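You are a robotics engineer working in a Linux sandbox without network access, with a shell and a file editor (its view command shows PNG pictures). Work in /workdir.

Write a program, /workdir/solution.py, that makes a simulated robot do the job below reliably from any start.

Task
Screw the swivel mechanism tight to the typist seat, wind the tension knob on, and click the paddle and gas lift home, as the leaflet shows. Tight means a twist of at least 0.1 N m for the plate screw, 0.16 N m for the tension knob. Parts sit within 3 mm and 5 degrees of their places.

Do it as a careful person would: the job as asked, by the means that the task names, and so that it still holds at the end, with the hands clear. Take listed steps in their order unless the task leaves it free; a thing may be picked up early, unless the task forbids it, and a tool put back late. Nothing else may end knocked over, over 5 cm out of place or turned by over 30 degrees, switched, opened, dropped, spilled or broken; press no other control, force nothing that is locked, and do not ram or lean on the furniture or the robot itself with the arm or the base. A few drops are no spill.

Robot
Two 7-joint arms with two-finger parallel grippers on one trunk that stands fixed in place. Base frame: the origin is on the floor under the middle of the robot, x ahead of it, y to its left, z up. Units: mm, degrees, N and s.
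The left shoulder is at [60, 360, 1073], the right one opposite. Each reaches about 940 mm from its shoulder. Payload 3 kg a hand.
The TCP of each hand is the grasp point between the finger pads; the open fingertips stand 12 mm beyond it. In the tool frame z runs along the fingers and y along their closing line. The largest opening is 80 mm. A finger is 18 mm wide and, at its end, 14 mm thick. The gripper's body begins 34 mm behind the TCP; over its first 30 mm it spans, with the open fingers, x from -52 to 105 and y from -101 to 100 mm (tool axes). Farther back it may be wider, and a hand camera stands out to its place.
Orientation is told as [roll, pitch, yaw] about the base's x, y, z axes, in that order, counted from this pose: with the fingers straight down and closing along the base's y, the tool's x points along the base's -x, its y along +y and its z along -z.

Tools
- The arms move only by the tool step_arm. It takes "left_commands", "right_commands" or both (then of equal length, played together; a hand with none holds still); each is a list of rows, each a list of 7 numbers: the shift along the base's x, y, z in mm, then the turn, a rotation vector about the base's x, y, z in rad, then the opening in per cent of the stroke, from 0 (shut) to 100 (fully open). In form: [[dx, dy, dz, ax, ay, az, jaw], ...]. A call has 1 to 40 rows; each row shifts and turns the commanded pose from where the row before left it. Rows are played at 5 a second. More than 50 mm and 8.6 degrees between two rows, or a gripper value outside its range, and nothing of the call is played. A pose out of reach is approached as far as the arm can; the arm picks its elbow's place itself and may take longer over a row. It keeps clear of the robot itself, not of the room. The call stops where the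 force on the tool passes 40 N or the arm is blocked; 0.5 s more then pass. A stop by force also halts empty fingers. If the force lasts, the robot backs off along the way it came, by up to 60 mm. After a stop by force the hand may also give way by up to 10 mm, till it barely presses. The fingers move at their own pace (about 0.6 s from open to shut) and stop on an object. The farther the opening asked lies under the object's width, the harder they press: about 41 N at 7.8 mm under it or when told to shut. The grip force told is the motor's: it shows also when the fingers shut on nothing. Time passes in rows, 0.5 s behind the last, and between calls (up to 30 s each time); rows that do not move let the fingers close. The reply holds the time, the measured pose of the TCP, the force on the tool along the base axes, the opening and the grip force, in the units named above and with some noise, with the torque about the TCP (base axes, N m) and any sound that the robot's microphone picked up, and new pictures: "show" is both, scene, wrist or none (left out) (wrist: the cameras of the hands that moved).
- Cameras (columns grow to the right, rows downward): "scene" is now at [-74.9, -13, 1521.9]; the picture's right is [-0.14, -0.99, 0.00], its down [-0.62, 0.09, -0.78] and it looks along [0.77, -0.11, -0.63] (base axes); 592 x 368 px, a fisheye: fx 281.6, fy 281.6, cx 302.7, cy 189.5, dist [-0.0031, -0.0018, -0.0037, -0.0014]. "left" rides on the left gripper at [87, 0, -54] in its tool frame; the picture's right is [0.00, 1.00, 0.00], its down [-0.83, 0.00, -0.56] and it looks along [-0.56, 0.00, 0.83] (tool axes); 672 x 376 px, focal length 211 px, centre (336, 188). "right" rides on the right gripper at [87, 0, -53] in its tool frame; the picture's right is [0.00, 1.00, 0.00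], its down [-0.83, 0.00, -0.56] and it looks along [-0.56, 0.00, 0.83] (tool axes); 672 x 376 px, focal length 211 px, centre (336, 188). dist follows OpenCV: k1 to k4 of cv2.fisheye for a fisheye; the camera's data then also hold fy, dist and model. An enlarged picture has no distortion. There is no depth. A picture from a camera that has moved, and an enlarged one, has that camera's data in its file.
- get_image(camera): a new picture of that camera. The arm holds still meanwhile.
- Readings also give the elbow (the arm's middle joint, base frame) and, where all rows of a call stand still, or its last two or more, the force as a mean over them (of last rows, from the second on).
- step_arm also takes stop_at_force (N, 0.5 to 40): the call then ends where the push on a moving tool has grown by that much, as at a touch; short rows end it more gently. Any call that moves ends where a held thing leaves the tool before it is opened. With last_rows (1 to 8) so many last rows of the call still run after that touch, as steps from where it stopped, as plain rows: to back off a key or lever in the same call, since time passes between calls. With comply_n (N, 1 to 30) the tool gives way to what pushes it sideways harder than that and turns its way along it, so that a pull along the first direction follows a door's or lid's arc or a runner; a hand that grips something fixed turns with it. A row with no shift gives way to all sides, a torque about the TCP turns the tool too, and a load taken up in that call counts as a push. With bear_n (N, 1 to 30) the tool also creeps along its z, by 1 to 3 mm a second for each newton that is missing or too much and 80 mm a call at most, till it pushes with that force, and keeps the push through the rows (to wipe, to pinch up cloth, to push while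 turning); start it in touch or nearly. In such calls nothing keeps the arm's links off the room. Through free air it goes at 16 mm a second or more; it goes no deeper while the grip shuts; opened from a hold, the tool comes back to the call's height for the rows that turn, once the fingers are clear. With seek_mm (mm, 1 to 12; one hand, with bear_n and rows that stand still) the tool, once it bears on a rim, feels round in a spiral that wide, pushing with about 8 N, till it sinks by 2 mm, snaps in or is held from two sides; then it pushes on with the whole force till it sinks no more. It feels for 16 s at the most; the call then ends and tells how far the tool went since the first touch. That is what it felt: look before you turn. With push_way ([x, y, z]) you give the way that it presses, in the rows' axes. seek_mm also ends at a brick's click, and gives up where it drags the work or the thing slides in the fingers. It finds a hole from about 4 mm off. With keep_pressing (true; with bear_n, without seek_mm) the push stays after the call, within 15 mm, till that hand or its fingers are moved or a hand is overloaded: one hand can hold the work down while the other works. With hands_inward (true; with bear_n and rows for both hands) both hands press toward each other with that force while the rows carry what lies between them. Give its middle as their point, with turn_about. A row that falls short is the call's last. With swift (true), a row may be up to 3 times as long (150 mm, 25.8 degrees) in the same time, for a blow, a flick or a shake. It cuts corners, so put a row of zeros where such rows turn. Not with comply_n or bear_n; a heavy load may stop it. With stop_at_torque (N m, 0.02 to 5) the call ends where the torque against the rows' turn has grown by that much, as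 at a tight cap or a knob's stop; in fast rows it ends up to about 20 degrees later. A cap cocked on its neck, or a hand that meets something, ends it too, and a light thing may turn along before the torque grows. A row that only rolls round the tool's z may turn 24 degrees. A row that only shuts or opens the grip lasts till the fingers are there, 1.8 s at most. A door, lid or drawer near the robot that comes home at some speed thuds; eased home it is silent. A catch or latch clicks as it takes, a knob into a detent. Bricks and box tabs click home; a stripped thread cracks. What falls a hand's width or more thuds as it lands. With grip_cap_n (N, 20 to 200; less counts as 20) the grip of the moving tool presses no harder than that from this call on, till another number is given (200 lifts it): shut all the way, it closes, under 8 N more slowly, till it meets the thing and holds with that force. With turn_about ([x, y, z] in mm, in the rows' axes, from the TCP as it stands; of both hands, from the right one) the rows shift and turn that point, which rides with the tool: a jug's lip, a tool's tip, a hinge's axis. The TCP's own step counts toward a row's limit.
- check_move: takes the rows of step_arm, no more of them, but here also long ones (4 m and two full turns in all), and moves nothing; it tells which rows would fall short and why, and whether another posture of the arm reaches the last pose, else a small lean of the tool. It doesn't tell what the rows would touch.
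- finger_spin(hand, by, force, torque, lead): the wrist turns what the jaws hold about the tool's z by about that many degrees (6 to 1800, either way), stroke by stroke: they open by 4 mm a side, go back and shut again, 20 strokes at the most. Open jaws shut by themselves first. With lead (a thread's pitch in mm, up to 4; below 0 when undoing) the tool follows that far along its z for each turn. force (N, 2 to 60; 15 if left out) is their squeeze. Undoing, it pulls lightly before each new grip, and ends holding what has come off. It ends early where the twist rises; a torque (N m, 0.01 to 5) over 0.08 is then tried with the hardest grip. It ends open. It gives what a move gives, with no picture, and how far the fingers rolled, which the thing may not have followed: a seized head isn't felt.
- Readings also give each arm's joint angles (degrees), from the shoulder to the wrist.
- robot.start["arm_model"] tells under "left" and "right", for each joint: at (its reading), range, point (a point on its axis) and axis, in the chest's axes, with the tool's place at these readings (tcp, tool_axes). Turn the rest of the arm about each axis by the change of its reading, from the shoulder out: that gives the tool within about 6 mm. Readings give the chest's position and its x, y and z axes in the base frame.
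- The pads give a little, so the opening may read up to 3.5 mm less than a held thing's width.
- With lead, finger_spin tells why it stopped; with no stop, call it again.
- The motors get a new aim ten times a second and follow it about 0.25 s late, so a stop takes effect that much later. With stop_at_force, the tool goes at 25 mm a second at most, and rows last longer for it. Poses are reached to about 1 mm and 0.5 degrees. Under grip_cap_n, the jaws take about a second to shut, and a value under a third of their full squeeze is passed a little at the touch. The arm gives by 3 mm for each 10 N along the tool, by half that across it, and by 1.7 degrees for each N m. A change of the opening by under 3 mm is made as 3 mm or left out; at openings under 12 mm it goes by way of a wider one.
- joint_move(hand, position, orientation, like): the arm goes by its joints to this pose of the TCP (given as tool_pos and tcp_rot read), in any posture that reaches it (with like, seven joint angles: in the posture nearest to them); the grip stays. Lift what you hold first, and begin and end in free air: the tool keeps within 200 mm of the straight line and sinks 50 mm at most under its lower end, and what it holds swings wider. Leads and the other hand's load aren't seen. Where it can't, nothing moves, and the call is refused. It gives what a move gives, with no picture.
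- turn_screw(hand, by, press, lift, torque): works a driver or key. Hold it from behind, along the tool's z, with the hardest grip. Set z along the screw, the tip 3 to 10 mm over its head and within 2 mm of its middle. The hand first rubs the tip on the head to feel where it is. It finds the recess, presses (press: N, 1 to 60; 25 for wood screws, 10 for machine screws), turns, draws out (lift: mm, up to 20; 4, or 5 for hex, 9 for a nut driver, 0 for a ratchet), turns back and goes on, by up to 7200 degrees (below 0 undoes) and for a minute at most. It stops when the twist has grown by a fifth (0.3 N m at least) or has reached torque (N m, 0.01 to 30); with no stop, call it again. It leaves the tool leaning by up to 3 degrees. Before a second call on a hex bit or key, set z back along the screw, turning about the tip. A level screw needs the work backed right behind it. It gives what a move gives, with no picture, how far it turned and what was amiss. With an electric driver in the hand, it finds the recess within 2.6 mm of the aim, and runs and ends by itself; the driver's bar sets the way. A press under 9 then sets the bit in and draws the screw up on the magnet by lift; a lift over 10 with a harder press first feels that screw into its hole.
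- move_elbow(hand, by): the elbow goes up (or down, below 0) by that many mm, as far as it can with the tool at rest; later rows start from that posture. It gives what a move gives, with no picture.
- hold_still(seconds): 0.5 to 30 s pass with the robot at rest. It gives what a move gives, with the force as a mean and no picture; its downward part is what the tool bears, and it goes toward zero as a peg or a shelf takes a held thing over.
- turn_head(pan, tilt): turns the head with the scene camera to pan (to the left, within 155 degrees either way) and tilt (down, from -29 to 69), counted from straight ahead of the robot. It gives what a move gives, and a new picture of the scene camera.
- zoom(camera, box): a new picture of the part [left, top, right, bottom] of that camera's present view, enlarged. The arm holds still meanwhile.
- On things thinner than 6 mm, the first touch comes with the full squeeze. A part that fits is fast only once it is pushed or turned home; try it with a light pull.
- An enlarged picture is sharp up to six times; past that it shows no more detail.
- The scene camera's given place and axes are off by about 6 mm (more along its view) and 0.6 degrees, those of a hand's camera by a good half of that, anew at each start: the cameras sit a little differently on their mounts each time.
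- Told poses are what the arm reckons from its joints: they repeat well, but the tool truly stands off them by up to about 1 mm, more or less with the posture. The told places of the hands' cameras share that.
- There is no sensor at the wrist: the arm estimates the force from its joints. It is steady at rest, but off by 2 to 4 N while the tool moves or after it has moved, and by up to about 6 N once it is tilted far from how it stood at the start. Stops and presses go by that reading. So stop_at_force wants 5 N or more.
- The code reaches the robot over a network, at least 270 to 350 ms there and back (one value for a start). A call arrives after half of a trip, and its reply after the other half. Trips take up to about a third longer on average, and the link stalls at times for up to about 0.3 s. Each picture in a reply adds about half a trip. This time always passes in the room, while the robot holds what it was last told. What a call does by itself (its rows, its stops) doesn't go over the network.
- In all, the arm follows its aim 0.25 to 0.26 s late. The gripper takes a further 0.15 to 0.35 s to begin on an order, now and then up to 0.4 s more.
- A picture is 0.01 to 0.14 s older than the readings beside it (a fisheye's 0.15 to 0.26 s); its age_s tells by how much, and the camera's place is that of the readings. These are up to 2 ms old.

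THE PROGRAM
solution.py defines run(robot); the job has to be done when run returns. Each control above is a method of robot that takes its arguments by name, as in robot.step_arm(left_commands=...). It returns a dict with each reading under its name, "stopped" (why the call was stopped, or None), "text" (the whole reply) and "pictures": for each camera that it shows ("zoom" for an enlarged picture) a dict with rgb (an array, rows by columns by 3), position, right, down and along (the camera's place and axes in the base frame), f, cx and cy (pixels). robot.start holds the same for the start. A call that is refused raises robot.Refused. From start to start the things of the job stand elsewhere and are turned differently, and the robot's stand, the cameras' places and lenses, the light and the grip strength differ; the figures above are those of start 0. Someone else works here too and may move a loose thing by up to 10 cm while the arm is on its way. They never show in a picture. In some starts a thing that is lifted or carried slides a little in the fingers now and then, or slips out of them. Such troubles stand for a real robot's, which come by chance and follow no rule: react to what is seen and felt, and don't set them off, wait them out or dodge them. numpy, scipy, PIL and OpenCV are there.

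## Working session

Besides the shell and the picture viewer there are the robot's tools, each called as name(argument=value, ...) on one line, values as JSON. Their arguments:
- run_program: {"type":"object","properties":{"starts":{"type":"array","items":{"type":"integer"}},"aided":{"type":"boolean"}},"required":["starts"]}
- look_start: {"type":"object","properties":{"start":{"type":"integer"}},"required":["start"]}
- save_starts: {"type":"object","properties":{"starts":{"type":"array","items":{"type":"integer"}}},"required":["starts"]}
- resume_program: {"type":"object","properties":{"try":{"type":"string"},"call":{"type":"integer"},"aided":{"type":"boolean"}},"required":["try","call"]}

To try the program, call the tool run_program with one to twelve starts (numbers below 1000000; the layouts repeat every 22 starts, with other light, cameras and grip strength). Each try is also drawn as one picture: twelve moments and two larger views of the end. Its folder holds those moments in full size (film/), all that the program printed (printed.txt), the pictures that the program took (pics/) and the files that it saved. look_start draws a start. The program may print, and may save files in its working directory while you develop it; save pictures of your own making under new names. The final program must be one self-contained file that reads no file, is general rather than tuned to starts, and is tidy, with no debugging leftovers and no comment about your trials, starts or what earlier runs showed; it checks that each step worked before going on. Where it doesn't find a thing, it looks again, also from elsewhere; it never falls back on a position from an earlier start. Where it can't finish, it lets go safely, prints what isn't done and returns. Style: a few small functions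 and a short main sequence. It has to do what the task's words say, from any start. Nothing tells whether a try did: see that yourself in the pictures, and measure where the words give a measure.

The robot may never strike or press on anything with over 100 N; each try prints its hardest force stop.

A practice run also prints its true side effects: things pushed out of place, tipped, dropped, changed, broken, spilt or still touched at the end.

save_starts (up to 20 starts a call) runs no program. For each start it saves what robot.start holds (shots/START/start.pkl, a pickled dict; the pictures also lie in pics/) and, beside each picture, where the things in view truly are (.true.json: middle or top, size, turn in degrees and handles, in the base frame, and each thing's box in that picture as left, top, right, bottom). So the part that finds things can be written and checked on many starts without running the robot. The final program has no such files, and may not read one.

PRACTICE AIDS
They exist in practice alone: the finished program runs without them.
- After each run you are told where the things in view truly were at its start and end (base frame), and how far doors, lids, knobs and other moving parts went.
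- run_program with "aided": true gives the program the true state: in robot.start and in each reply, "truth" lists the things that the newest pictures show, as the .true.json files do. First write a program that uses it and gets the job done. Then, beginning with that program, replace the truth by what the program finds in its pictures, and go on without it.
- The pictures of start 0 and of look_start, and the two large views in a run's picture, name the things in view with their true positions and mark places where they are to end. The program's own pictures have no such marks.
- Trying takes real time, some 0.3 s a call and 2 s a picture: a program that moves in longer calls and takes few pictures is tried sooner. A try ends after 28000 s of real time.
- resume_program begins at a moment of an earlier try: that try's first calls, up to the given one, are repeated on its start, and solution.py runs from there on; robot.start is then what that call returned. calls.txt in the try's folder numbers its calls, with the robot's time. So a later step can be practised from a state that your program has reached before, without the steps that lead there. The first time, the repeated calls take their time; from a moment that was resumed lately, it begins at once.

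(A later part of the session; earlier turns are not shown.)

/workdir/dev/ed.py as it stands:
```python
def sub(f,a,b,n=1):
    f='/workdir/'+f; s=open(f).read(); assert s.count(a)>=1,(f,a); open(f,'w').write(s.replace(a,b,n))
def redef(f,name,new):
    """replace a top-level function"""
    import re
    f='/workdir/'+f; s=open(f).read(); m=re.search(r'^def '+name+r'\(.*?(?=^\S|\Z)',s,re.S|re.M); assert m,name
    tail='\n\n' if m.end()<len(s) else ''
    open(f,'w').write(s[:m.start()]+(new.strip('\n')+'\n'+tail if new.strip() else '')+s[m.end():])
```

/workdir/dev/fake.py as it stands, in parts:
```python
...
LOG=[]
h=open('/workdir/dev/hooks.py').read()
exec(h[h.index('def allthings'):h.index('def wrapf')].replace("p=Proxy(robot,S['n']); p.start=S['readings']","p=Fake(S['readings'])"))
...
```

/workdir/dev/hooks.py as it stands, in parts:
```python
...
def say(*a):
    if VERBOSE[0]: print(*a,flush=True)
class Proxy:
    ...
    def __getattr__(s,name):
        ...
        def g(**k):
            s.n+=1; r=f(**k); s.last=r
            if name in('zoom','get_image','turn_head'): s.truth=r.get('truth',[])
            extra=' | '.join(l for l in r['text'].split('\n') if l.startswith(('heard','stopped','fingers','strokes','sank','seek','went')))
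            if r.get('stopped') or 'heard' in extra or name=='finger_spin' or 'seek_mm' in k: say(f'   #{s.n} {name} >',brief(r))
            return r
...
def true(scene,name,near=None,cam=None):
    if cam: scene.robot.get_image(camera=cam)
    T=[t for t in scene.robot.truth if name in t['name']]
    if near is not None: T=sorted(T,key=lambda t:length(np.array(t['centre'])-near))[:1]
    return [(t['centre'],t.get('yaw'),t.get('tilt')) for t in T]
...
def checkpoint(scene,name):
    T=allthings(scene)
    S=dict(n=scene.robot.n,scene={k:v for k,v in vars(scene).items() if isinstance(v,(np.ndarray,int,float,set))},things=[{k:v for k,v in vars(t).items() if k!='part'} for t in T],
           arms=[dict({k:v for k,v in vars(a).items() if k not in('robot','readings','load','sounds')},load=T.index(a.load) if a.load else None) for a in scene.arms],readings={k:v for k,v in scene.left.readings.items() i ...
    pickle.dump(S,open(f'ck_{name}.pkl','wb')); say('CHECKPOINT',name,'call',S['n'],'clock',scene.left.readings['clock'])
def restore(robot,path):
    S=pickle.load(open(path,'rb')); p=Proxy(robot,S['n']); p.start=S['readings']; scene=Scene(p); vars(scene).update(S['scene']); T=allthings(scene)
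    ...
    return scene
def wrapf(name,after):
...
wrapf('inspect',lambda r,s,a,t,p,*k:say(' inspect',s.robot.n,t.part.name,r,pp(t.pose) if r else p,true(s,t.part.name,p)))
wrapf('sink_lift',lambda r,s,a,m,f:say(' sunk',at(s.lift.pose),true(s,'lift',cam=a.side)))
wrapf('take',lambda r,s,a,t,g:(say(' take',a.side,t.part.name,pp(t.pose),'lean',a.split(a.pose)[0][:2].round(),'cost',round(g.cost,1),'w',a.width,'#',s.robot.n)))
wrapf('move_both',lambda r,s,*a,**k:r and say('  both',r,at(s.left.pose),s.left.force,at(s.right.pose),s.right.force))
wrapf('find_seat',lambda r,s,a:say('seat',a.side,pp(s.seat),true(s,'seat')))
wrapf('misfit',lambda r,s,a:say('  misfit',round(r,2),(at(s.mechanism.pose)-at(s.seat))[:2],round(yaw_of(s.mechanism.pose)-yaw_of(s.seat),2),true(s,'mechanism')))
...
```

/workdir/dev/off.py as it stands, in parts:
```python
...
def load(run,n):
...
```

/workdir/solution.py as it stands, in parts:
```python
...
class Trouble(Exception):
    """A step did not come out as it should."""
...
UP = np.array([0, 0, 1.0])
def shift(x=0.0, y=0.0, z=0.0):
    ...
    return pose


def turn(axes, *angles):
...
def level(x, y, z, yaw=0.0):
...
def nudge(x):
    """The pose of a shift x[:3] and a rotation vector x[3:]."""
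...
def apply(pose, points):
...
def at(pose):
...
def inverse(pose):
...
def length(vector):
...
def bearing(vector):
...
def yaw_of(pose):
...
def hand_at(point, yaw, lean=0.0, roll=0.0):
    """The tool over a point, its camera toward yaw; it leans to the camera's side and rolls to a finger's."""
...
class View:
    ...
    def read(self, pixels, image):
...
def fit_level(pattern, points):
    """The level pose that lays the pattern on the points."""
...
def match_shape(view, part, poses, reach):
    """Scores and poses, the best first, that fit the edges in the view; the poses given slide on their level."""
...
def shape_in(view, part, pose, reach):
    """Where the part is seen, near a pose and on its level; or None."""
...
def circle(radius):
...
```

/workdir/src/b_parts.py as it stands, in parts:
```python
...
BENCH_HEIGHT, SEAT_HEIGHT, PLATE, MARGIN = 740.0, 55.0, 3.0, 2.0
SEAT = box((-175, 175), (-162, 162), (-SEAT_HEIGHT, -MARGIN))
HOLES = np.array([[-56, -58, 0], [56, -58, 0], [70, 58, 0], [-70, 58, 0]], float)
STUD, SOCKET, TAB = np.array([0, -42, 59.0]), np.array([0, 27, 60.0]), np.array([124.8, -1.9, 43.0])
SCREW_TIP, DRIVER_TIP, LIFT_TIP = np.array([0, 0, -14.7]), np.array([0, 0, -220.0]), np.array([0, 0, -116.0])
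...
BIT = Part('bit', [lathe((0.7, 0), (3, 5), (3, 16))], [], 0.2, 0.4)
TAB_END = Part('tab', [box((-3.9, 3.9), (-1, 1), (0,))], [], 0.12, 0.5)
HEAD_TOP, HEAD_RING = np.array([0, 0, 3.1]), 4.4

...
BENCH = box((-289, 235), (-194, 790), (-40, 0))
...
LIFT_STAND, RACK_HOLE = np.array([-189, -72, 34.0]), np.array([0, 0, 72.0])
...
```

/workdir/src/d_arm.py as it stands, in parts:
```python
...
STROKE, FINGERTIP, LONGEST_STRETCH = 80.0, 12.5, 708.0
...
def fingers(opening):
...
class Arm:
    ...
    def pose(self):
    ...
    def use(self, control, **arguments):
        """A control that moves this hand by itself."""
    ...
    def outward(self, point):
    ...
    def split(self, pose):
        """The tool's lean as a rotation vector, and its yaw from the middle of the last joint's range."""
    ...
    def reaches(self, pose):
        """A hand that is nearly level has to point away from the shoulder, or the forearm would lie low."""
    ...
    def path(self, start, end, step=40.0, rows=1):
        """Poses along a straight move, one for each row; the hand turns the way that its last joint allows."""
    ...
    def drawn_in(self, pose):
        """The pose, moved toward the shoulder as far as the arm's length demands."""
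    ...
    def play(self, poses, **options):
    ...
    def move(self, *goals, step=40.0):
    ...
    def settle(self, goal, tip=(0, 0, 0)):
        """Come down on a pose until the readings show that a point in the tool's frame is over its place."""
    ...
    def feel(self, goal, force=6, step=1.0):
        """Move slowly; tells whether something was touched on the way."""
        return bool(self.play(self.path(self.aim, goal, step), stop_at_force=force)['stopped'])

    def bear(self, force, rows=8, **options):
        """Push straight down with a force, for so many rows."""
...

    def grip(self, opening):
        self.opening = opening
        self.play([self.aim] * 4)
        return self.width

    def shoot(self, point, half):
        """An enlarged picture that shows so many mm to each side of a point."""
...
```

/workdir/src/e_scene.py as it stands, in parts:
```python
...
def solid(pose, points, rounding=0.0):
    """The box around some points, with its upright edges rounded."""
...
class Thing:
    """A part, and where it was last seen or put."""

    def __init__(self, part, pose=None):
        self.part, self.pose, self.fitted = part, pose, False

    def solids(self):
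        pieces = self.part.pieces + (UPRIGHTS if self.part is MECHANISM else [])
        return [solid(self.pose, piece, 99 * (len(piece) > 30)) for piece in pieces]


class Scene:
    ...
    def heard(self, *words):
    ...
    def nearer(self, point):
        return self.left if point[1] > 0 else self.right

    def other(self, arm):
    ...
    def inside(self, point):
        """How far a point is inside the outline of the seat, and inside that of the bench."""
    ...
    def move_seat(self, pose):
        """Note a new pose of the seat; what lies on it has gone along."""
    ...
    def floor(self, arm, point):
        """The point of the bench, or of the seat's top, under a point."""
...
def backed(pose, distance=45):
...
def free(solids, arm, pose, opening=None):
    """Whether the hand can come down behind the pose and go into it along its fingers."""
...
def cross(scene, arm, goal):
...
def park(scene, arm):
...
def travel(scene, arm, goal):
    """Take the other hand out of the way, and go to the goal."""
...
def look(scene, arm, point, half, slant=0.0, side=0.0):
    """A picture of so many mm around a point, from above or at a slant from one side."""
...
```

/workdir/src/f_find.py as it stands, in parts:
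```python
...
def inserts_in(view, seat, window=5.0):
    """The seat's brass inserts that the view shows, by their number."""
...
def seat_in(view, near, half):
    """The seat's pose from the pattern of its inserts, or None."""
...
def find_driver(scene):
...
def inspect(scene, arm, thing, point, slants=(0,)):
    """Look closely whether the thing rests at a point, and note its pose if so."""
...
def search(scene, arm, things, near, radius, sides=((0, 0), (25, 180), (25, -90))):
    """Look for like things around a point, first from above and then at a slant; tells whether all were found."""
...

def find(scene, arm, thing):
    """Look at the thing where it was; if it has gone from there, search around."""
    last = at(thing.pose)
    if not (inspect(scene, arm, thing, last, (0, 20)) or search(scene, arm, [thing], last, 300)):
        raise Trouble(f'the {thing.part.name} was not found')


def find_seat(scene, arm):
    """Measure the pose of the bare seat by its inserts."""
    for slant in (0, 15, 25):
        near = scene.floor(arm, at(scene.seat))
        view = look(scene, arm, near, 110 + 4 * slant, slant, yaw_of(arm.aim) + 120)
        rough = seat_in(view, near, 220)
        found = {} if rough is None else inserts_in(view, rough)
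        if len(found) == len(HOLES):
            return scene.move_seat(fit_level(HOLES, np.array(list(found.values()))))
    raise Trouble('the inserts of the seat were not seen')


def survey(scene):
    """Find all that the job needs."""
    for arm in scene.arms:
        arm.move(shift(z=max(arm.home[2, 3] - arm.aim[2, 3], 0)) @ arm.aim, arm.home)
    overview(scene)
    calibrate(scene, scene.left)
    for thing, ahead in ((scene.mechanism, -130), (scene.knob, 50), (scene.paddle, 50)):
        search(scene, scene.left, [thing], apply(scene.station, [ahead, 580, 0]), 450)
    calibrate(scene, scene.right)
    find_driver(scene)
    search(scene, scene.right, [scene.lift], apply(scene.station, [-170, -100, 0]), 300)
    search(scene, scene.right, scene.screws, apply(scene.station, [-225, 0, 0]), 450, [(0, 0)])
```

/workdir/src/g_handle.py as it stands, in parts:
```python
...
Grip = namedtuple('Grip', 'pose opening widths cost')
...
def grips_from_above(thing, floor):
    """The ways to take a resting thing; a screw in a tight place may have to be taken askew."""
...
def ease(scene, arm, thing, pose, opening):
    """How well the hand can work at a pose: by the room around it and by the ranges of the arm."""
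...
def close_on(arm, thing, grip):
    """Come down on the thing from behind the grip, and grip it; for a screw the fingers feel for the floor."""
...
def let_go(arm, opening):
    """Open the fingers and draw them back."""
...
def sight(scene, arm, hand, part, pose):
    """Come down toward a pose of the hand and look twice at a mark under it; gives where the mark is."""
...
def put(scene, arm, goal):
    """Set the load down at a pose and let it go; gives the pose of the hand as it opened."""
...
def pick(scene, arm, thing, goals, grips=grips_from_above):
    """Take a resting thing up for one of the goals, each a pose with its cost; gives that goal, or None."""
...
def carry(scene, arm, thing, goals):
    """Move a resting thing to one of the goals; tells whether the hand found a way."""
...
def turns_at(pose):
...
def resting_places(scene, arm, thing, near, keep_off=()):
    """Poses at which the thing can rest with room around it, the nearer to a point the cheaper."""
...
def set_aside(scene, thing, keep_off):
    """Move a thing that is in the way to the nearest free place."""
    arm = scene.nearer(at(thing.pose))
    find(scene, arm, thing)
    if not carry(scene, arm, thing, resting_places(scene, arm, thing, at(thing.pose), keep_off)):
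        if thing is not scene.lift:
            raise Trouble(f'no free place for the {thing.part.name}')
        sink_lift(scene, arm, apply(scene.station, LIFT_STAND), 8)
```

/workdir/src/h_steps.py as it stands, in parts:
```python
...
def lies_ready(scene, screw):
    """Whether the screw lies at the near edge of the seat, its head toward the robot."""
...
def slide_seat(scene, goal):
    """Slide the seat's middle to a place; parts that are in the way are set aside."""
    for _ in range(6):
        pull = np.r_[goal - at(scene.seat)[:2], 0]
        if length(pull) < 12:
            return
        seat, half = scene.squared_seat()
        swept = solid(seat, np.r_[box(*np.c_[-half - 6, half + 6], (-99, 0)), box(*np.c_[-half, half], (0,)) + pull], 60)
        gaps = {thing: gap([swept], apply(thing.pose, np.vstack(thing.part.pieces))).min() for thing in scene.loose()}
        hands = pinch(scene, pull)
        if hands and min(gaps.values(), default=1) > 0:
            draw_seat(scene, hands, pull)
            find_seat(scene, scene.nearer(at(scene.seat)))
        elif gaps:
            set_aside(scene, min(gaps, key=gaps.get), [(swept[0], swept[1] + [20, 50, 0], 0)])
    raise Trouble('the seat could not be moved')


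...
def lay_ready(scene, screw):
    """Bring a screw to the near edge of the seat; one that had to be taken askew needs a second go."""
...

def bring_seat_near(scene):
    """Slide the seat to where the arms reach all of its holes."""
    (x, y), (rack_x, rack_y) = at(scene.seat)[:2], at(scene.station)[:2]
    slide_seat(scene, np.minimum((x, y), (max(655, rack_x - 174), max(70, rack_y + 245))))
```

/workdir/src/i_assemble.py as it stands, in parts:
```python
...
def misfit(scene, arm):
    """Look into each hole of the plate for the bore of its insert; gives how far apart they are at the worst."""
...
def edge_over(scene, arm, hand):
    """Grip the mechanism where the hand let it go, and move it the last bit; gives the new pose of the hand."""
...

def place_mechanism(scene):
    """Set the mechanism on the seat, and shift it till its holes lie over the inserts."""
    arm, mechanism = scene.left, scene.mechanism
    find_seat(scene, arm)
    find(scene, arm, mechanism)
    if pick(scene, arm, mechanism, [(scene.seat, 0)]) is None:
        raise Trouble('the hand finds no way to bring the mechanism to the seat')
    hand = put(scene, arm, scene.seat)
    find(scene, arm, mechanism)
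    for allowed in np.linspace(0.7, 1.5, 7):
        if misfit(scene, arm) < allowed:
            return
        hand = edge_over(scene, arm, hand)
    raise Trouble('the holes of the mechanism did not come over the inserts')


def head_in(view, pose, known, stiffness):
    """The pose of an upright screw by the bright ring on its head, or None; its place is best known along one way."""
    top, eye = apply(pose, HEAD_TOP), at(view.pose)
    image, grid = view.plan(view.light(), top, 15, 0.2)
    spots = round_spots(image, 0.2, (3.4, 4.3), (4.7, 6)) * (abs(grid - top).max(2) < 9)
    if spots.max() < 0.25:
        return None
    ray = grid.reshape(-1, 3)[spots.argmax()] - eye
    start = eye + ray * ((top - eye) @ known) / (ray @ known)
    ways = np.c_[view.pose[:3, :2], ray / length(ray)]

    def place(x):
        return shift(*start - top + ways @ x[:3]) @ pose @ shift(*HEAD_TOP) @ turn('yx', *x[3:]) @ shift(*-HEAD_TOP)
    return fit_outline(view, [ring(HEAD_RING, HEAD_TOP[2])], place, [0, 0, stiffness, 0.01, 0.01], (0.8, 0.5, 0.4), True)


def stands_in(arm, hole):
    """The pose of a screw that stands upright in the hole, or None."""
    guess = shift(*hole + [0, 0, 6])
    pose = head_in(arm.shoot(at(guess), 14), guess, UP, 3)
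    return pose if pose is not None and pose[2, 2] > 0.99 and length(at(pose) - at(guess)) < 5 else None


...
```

```bash
cd /workdir; cp -r src /tmp/src_before_main; cat > /tmp/p.py <<'E'
exec(open('/workdir/dev/ed.py').read())
sub('src/e_scene.py','''    """A part, and where it was last seen or put."""

    def __init__(self, part, pose=None):
        self.part, self.pose, self.fitted = part, pose, False
''','''    """A part, where it was last seen or put, whether it is in its place, and whether it is fast there."""

    def __init__(self, part):
        self.part, self.pose, self.fitted, self.fast = part, None, False, False
''')
sub('src/e_scene.py','''        return self.left if point[1] > 0 else self.right
''','''        return self.left if point[1] > 0 else self.right
''')
sub('src/d_arm.py','''        return bool(self.play(self.path(self.aim, goal, step), stop_at_force=force)['stopped'])
''','''        stopped = self.play(self.path(self.aim, goal, step), stop_at_force=force)['stopped']
        if stopped and 'force' not in stopped:
            raise Trouble(f'the {self.side} hand was stopped: {stopped}')
        return bool(stopped)
''')
sub('src/d_arm.py','''    def grip(self, opening):''','''    def ease(self):
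        """Take a push off again."""
        self.bear(2)

    def grip(self, opening):''')
redef('src/f_find.py','find','''
def find(scene, arm, thing):
    """Look at the thing where it was; if it is not there, search around, and at last all over the bench."""
    if thing.pose is not None:
        last = at(thing.pose)
        if inspect(scene, arm, thing, last, (0, 20)) or search(scene, arm, [thing], last, 300):
            return
    if not any(search(scene, each, [thing], apply(scene.station, [-100, 250 + 280 * each.sign, 0]), 450)
               for each in (arm, scene.other(arm))):
        raise Trouble(f'the {thing.part.name} was not found')
''')
redef('src/f_find.py','find_seat','''
def find_seat(scene, arm):
    """Measure the pose of the seat: by the mechanism once that is on it, before that by its inserts."""
    if scene.mechanism.fitted:
        was = scene.mechanism.pose
        find(scene, arm, scene.mechanism)
        seen, scene.mechanism.pose = scene.mechanism.pose, was
        return scene.move_seat(seen @ inverse(was) @ scene.seat)
    for slant in (0, 15, 25):
        near = scene.floor(arm, at(scene.seat))
        view = look(scene, arm, near, 110 + 4 * slant, slant, yaw_of(arm.aim) + 120)
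        rough = seat_in(view, near, 220)
        found = {} if rough is None else inserts_in(view, rough)
        if len(found) == len(HOLES):
            return scene.move_seat(fit_level(HOLES, np.array(list(found.values()))))
    raise Trouble('the inserts of the seat were not seen')
''')
sub('src/f_find.py','''    search(scene, scene.right, scene.screws, apply(scene.station, [-225, 0, 0]), 450, [(0, 0)])
''','''    search(scene, scene.right, scene.screws, apply(scene.station, [-225, 0, 0]), 450, [(0, 0)])
    for thing in (scene.mechanism, scene.knob, scene.paddle, scene.lift):
        if thing.pose is None:
            find(scene, scene.left, thing)
''')
redef('src/g_handle.py','sink_lift','''
def sink_lift(scene, arm, mouth):
    """Stand the gas lift upright with its rod in the hole at a point."""
    goal = pick(scene, arm, scene.lift, turns_at(shift(*mouth - LIFT_TIP - [0, 0, 30])))
    if goal is None:
        raise Trouble('the hand finds no way to turn the gas lift upright')
    hand = shift(z=30) @ goal @ inverse(arm.held)
    travel(scene, arm, shift(z=25) @ hand)
    arm.settle(shift(z=12) @ hand, apply(arm.held, LIFT_TIP))
    if arm.feel(shift(z=-12) @ hand, step=2):
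        arm.bear(10, seek_mm=8)
    arm.bear(10, rows=15)
    arm.ease()
    if hand[2, 3] - arm.pose[2, 3] < 12:
        raise Trouble('the gas lift did not go into its hole')
    let_go(arm, 72)
''')
sub('src/g_handle.py',"apply(scene.station, LIFT_STAND), 8)","apply(scene.station, LIFT_STAND))")
sub('src/h_steps.py','''    for _ in range(6):
        if lies_ready(scene, screw):
            return
        arms = sorted(scene.arms, key=lambda arm: length(at(screw.pose) - arm.shoulder) + 100 * arm.sign)
        for arm in arms:
''','''    find(scene, scene.right if screw.pose is None else scene.nearer(at(screw.pose)), screw)
    for _ in range(6):
        if lies_ready(scene, screw):
            return
        for arm in sorted(scene.arms, key=lambda arm: length(at(screw.pose) - arm.shoulder) + 100 * arm.sign):
''')
sub('src/h_steps.py','''def bring_seat_near(scene):
    """Slide the seat to where the arms reach all of its holes."""
''','''def lay_screws(scene):
    find_seat(scene, scene.right)
    for screw in sorted(scene.screws, key=lambda screw: screw.pose is None):
        if screw.pose is None or not lies_ready(scene, screw):
            lay_ready(scene, screw)


def bring_seat_near(scene):
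    """Slide the seat to where the arms reach all of its holes."""
    find_seat(scene, scene.nearer(at(scene.seat)))
''')
redef('src/i_assemble.py','place_mechanism','''
def place_mechanism(scene):
    """Set the mechanism on the seat, and shift it till its holes lie over the inserts."""
    arm, mechanism = scene.left, scene.mechanism
    if scene.inside(at(mechanism.pose))[0] > 0:
        set_aside(scene, mechanism, [solid(scene.seat, SEAT * [1, 1, -1] - [0, 0, 9])])
    find_seat(scene, arm)
    find(scene, arm, mechanism)
    if pick(scene, arm, mechanism, [(scene.seat, 0)]) is None:
        raise Trouble('the hand finds no way to bring the mechanism to the seat')
    hand = put(scene, arm, scene.seat)
    find(scene, arm, mechanism)
    for allowed in np.linspace(0.7, 1.5, 7):
        if misfit(scene, arm) < allowed:
            mechanism.fitted = True
            return
        hand = edge_over(scene, arm, hand)
    raise Trouble('the holes of the mechanism did not come over the inserts')
''')
s=open('/workdir/src/i_assemble.py').read()
s=s[:s.index('def stands_in')]+'''def insert_screw(scene, screw, k):
    """Take a screw that lies ready and guide it into a hole; gives the arm and where that sees the hole."""
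    hole = apply(scene.mechanism.pose, HOLES[k] + PLATE * UP)
    near = scene.nearer(hole)
    for arm in (near, scene.other(near)):
        find(scene, arm, screw)
        goal = pick(scene, arm, screw, turns_at(shift(*hole - SCREW_TIP - 4.5 * UP)), level_grips)
        if goal is not None:
            break
    else:
        raise Trouble('no hand finds a way to bring a screw to its hole')
    hole = sight(scene, arm, goal @ inverse(arm.held), circle(4.2), shift(*hole))
    hole += (scene.seat - scene.mechanism.pose)[:3] @ [*HOLES[k], 1] * [1, 1, 0]
    seen = head_in(arm.shoot(at(arm.pose @ arm.held), 14), arm.pose @ arm.held, arm.pose[:3, 0], 0.1)
    if seen is None:
        raise Trouble('the screw was not seen in the fingers')
    arm.held = inverse(arm.pose) @ seen
    hand = level(*hole - SCREW_TIP, yaw_of(goal)) @ inverse(arm.held)
    arm.settle(shift(z=3) @ hand, apply(arm.held, SCREW_TIP))
    arm.feel(shift(z=-10) @ hand)
    if hand[2, 3] - arm.pose[2, 3] < 4:
        raise Trouble('the screw did not go into its hole')
    let_go(arm, 22)
    return arm, hole


def straighten(scene, arm, screw, hole):
    """Close the fingers over the hole, along the way that the screw leans in it."""
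    lean, solids = at(screw.pose) - hole, scene.solids(screw)
    arm.opening = 2 * length(lean[:2]) + 17
    for off, flip in product((0, 20, -20, 40, -40), (90, -90)):
        hand = hand_at(hole + (FINGERTIP + 3) * UP, bearing(lean) + off + flip)
        if free(solids, arm, hand):
            travel(scene, arm, backed(hand))
            if not arm.feel(hand, step=2):
                arm.grip(0)
            return let_go(arm, 24)


def set_screw(scene, screw, k):
    """Stand a screw upright in a hole."""
    find_seat(scene, scene.nearer(at(scene.seat)))
    lay_ready(scene, screw)
    arm, hole = insert_screw(scene, screw, k)
    upright = shift(*hole + HEAD_OVER_PLATE * UP)
    for _ in range(4):
        seen = head_in(arm.shoot(at(upright), 14), upright, UP, 3)
        if seen is None:
            break
        screw.pose = seen
        if seen[2, 2] > 0.99 and length(at(seen) - at(upright)) < 3:
            screw.pose, screw.fitted = scene.seat @ shift(*HOLES[k] + (PLATE + HEAD_OVER_PLATE) * UP), True
            return
        straighten(scene, arm, screw, hole)
    raise Trouble('the screw does not stand in its hole')


def set_screws(scene):
    """Fill the empty holes, each with the screw that lies on its side."""
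    holes = apply(scene.seat, HOLES)
    standing = [at(screw.pose) for screw in scene.screws if screw.fitted]
    empty = [k for k in np.argsort(holes[:, 1]) if all(length(holes[k] - each) > 30 for each in standing)]
    screws = sorted((screw for screw in scene.screws if not screw.fitted), key=lambda screw: screw.pose[1, 3])
    for screw, k in zip(screws, empty):
        set_screw(scene, screw, k)


def take_driver(scene):
    """The driver is held leaning, so that the camera sees its bit past the way bar."""
    arm, driver = scene.right, scene.driver
    find_driver(scene)
    tips = [at(screw.pose) + 15 * UP for screw in scene.screws]
    poses = [driver.pose] + [level(*tip - DRIVER_TIP, arm.outward(tip)) for tip in tips]
    for lean in (17, 21, 25, 30):
        grip = Grip(hand_at((0, 0, -16), 180, lean), 64, (39, 45), 0)
        if all(arm.reaches(shift(z=rise) @ pose @ grip.pose) for pose in poses for rise in (0, 110)):
            arm.opening = grip.opening
            travel(scene, arm, shift(z=45) @ driver.pose @ grip.pose)
            close_on(arm, driver, grip)
            return arm.move(shift(z=90) @ arm.aim, step=10)
    raise Trouble('the driver cannot be brought to all of the screws')


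def find_bit(scene, arm):
    """Hold the driver over its rack and see where its bit is; a slip turns it about the fingers."""
    travel(scene, arm, shift(z=95) @ scene.driver.pose @ inverse(arm.held))
    guess = arm.pose @ arm.held @ shift(*DRIVER_TIP)
    tip = shape_in(arm.shoot(at(guess), 30), BIT, guess, 20)
    if tip is None:
        raise Trouble('the bit of the driver was not seen')
    was, now = apply(inverse(arm.pose), [at(guess), tip])
    arm.held = nudge(np.r_[0, 0, 0, np.degrees(np.cross(was, now)) / (was @ was)]) @ arm.held


def drive(scene, screw):
    """Press the driver on a screw till its clutch clicks."""
    arm = scene.right
    find_bit(scene, arm)

    def hand(top):
        return level(*top - DRIVER_TIP, arm.outward(top)) @ inverse(arm.held)
    travel(scene, arm, shift(z=28) @ hand(at(screw.pose)))
    guess = shift(*scene.floor(arm, at(screw.pose)) + (PLATE + HEAD_OVER_PLATE) * UP)
    seen = head_in(arm.shoot(at(guess), 16), guess, UP, 3)
    if seen is None:
        raise Trouble('the head of a screw was not seen')
    on_top = hand(apply(seen, HEAD_TOP))
    arm.settle(shift(z=8) @ on_top, apply(arm.held, DRIVER_TIP))
    arm.feel(shift(z=-9) @ on_top, force=5)
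    scene.sounds.clear()
    for _ in range(7):
        arm.bear(9, rows=10)
        if scene.heard('click'):
            break
    screw.fast = scene.heard('click') and on_top[2, 3] - arm.pose[2, 3] > 4.5
    arm.move(shift(z=25) @ on_top, step=6)
    if not screw.fast:
        raise Trouble('a screw did not go down tight')


def return_driver(scene):
    arm, driver = scene.right, scene.driver
    find_bit(scene, arm)
    mouth = apply(scene.station, RACK_HOLE)
    hole = shape_in(arm.shoot(mouth, 20), circle(4.7), shift(*mouth), 8)
    if hole is None:
        raise Trouble('the hole in the rack was not seen')
    hand = shift(*hole - mouth) @ driver.pose @ inverse(arm.held)
    arm.settle(shift(z=78) @ hand, apply(arm.held, DRIVER_TIP))
    arm.feel(shift(z=-4) @ hand, step=3)
    if arm.pose[2, 3] - hand[2, 3] > 25:
        raise Trouble('the driver did not go into its rack')
    arm.load = None
    arm.grip(64)
    arm.move(shift(z=55) @ hand, step=10)


def drive_screws(scene):
    loose = [screw for screw in scene.screws if not screw.fast]
    if loose:
        find_seat(scene, scene.right)
        take_driver(scene)
        for screw in loose:
            drive(scene, screw)
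        return_driver(scene)
'''
s=s.replace("(abs(grid - top).max(2) < 9)","(abs(grid - top).max(2) < 11)").replace("top, 15, 0.2)","top, 17, 0.2)")
open('/workdir/src/i_assemble.py','w').write(s)
sub('src/b_parts.py',"HEAD_TOP, HEAD_RING = np.array([0, 0, 3.1]), 4.4","HEAD_TOP, HEAD_RING, HEAD_OVER_PLATE = np.array([0, 0, 3.1]), 4.4, 6.0")
E
python3 /tmp/p.py; cat > src/j_finish.py <<'E'


def fetch(scene, thing, goals, grips):
    """Take a thing up for one of the goals; if no hand can, it is first put beside the seat. Gives arm and goal."""
    for _ in range(3):
        find(scene, scene.nearer(at(thing.pose)), thing)
        near = scene.nearer(at(thing.pose))
        for arm in (near, scene.other(near)):
            goal = pick(scene, arm, thing, goals, grips)
            if goal is not None:
                return arm, goal
        beside = apply(scene.station, BENCH.min(0)) * [1, 0, 0] + [50, scene.seat[1, 3] + 240, 0]
        carry(scene, near, thing, resting_places(scene, near, thing, beside))
    raise Trouble(f'no hand finds a way to bring the {thing.part.name} to its place')


def slip_on(scene, thing, place, goals, grips, mark):
    """Lower a thing on the pin at a place, whose end looks like the mark; gives the arm and how deep it went."""
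    arm, goal = fetch(scene, thing, goals, grips)
    end = sight(scene, arm, goal @ inverse(arm.held), mark, place)
    hand = shift(*end - at(goal)) @ goal @ inverse(arm.held)
    arm.settle(shift(z=8) @ hand)
    arm.feel(shift(z=-25) @ hand)
    return arm, hand[2, 3]


def touch_top(scene, thing):
    """Lay shut fingers on the top of a fitted part; gives the arm and how much higher than expected it is."""
    top = apply(thing.pose, np.vstack(thing.part.pieces).max(0) * UP)
    arm, solids = scene.nearer(top), scene.solids(thing)
    arm.opening = 0
    for lean, yaw in product((0, 10, 20, 30), (180, 135, 225)):
        hand = hand_at(top, arm.outward(top) + yaw, lean) @ shift(z=-FINGERTIP)
        if free(solids, arm, hand) and arm.reaches(shift(z=20) @ hand):
            travel(scene, arm, shift(z=20) @ hand)
            if arm.feel(shift(z=-15) @ hand):
                return arm, arm.pose[2, 3] - hand[2, 3]
            break
    thing.fitted = False
    raise Trouble(f'the {thing.part.name} was not felt in its place')


def upright_grips(thing, floor):
    return [grip for grip in grips_from_above(thing, floor) if (thing.pose @ grip.pose)[2, 2] < -0.999]


def wind_knob(scene):
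    """Set the knob on the stud, spin it till the twist rises, and feel that it has gone down."""
    knob = scene.knob
    find_seat(scene, scene.nearer(at(scene.seat)))
    stud = scene.mechanism.pose @ shift(*STUD)
    if not knob.fitted:
        arm, _ = slip_on(scene, knob, stud, turns_at(stud), upright_grips, circle(3))
        arm.load = None
        for _ in range(7):
            knob.fitted = 'torque asked' in arm.use('finger_spin', by=1800, force=15, torque=0.3, lead=1.25)['text']
            if knob.fitted:
                break
        else:
            arm.load = knob
            raise Trouble('the knob did not catch its thread')
        knob.pose = stud @ shift(z=-KNOB_TRAVEL)
        let_go(arm, 58)
    arm, high = touch_top(scene, knob)
    let_go(arm, 0)
    if high > 5:
        raise Trouble('the knob is tight before it is down')


def press_home(scene, thing):
    """Press on the top of a part, harder and harder, till it snaps home."""
    arm, _ = touch_top(scene, thing)
    for force in (15, 22, 30):
        if not scene.heard('snap', 'click'):
            arm.bear(force)
    if not scene.heard('snap', 'click'):
        arm.feel(shift(z=-6) @ arm.aim, force=15, step=0.3)
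    else:
        arm.ease()
    let_go(arm, 0)
    if not scene.heard('snap', 'click'):
        raise Trouble(f'the {thing.part.name} did not click home')


def side_grips(paddle, floor):
    return [grip for grip in grips_from_above(paddle, floor) if abs(grip.pose[0, 1]) > 0.9]


def fit_paddle(scene):
    paddle = scene.paddle
    find_seat(scene, scene.nearer(at(scene.seat)))
    if not paddle.fitted:
        tab = scene.mechanism.pose @ shift(*TAB)
        arm, height = slip_on(scene, paddle, tab, [(tab @ turn('z', -90), 0)], side_grips, TAB_END)
        if height - arm.pose[2, 3] < 6:
            arm.bear(10, seek_mm=4)
        arm.bear(10)
        arm.ease()
        if not 11 < height - arm.pose[2, 3] < 23:
            raise Trouble('the paddle did not go on its tab')
        let_go(arm, 34)
        paddle.fitted = True
    press_home(scene, paddle)


def fit_lift(scene):
    lift, arm = scene.lift, scene.right
    if not lift.fitted:
        find(scene, arm, lift)
        find_seat(scene, arm)
        sink_lift(scene, arm, apply(scene.mechanism.pose, SOCKET))
        lift.fitted = True
    press_home(scene, lift)
E
cat > src/k_main.py <<'E'


# ---------------------------------------------------------------- the main sequence

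def recover(scene):
    """After trouble: note what has slipped out of a hand, put back what it still holds, and draw it back."""
    for arm in scene.arms:
        arm.aim = arm.pose
        if arm.load and arm.grip(0) < 2:
            arm.load.pose = shift(*scene.floor(arm, at(arm.pose @ arm.held))) @ arm.load.part.rests[0]
            arm.load = None
        if arm.load:
            arm.move(arm.drawn_in(shift(z=30) @ arm.aim), step=6)
            return_driver(scene) if arm.load is scene.driver else put(scene, arm, arm.load.pose)
        elif length(at(arm.pose) - at(arm.home)) > 20:
            arm.grip(min(arm.width + 10, STROKE) if arm.width > 2 else 0)
            arm.move(arm.drawn_in(backed(arm.aim, 30)), step=6)


def attempt(scene, step):
    """Do a step, beginning it anew after trouble; tells whether it came out right."""
    scene.sounds.clear()
    for count in range(6):
        try:
            if count:
                recover(scene)
            step(scene)
            return True
        except Exception as trouble:
            print(f'{step.__name__}: {trouble}')
    return False


def stand_clear(scene):
    """Lower what a hand may still hold till it rests, let it go, and park both hands."""
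    for arm in scene.arms:
        if arm.load:
            arm.feel(shift(z=-300) @ arm.aim, step=4)
            let_go(arm, min(arm.width + 14, STROKE))
        park(scene, arm)


STEPS = [('find the parts', survey), ('lay the screws ready', lay_screws), ('draw the seat near', bring_seat_near),
         ('set the mechanism on the seat', place_mechanism), ('stand the screws in their holes', set_screws),
         ('drive the screws tight', drive_screws), ('wind the tension knob on', wind_knob),
         ('click the paddle home', fit_paddle), ('click the gas lift home', fit_lift)]


def run(robot):
    scene, steps = Scene(robot), list(STEPS)
    while steps and attempt(scene, steps[0][1]):
        steps.pop(0)
    if steps:
        attempt(scene, recover)
    attempt(scene, stand_clear)
    print('Not done: ' + '; '.join(words for words, _ in steps) if steps else 'The seat is assembled.')
E
python3 - <<'E'
exec(open('/workdir/dev/ed.py').read())
sub('src/b_parts.py',"TAB_END =","KNOB_TRAVEL = 11.5\nTAB_END =")
s=open('/workdir/dev/hooks.py').read()
s=s.replace("lambda r,s,a,m,f:say(' sunk'","lambda r,s,a,m:say(' sunk'")
s=s.replace("if r.get('stopped') or 'heard' in extra","if (r.get('stopped') and 'as much as was asked' not in r['stopped']) or 'heard' in extra")
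s+='''
def wrapm(name,after):
    f=getattr(Arm,name)
    def g(self,*a,**k):
        r=f(self,*a,**k); after(r,self,*a,**k); return r
    setattr(Arm,name,g)
def caller(): return traceback.extract_stack()[-4].name
wrapm('feel',lambda r,a,goal,**k:say('   feel',caller(),'#',a.robot.n,r,at(a.pose)-at(goal),a.force))
wrapm('bear',lambda r,a,f,**k:say('   bear',caller(),f,at(a.pose),a.force))
wrapf('head_in',lambda r,v,p,kn,st:say('   head',v.n,None if r is None else (at(inverse(p)@r),np.degrees((inverse(p)@r)[:2,2]))))
wrapf('shape_in',lambda r,v,part,p,reach:(part is BIT or r is None or reach==8) and say('   shape',part.name,v.n,None if r is None else r-at(p),[round(float(m[0]),2) for m in match_shape(v,part,[p],reach)[:2]]))
wrapf('touch_top',lambda r,s,t:say('  top',t.part.name,r[0].side,round(r[1],1),true(s,t.part.name,cam=r[0].side)))
wrapf('recover',lambda r,s:say(' RECOVERED #',s.robot.n))
def logged(step):
    def g(scene):
        try: step(scene)
        except Exception as e:
            say('TROUBLE #',scene.robot.n,' < '.join(f.name for f in traceback.extract_tb(e.__traceback__)[::-1] if f.name!='g'))
            if not isinstance(e,Trouble): traceback.print_exc()
            raise
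        checkpoint(scene,step.__name__)
    g.__name__=step.__name__; return g
STEPS=[(w,logged(f)) for w,f in STEPS]
_run,_Scene=run,Scene
def run(robot): _run(Proxy(robot))
def resume(robot,path,first=None):
    """go on after the checkpoint's step"""
    global Scene,STEPS
    scene=restore(robot,'/workdir/runs/'+path); names=[f.__name__ for _,f in STEPS]
    STEPS=STEPS[names.index(first) if first else names.index(path.split('ck_')[1][:-4])+1:]
    Scene=lambda r:scene
    _run(robot)
'''
open('/workdir/dev/hooks.py','w').write(s)
E
echo > dev/full.py; dev/build.sh dev/full.py; python3 -m pyflakes solution.py 2>/dev/null | head
```

```text
(no output)
```

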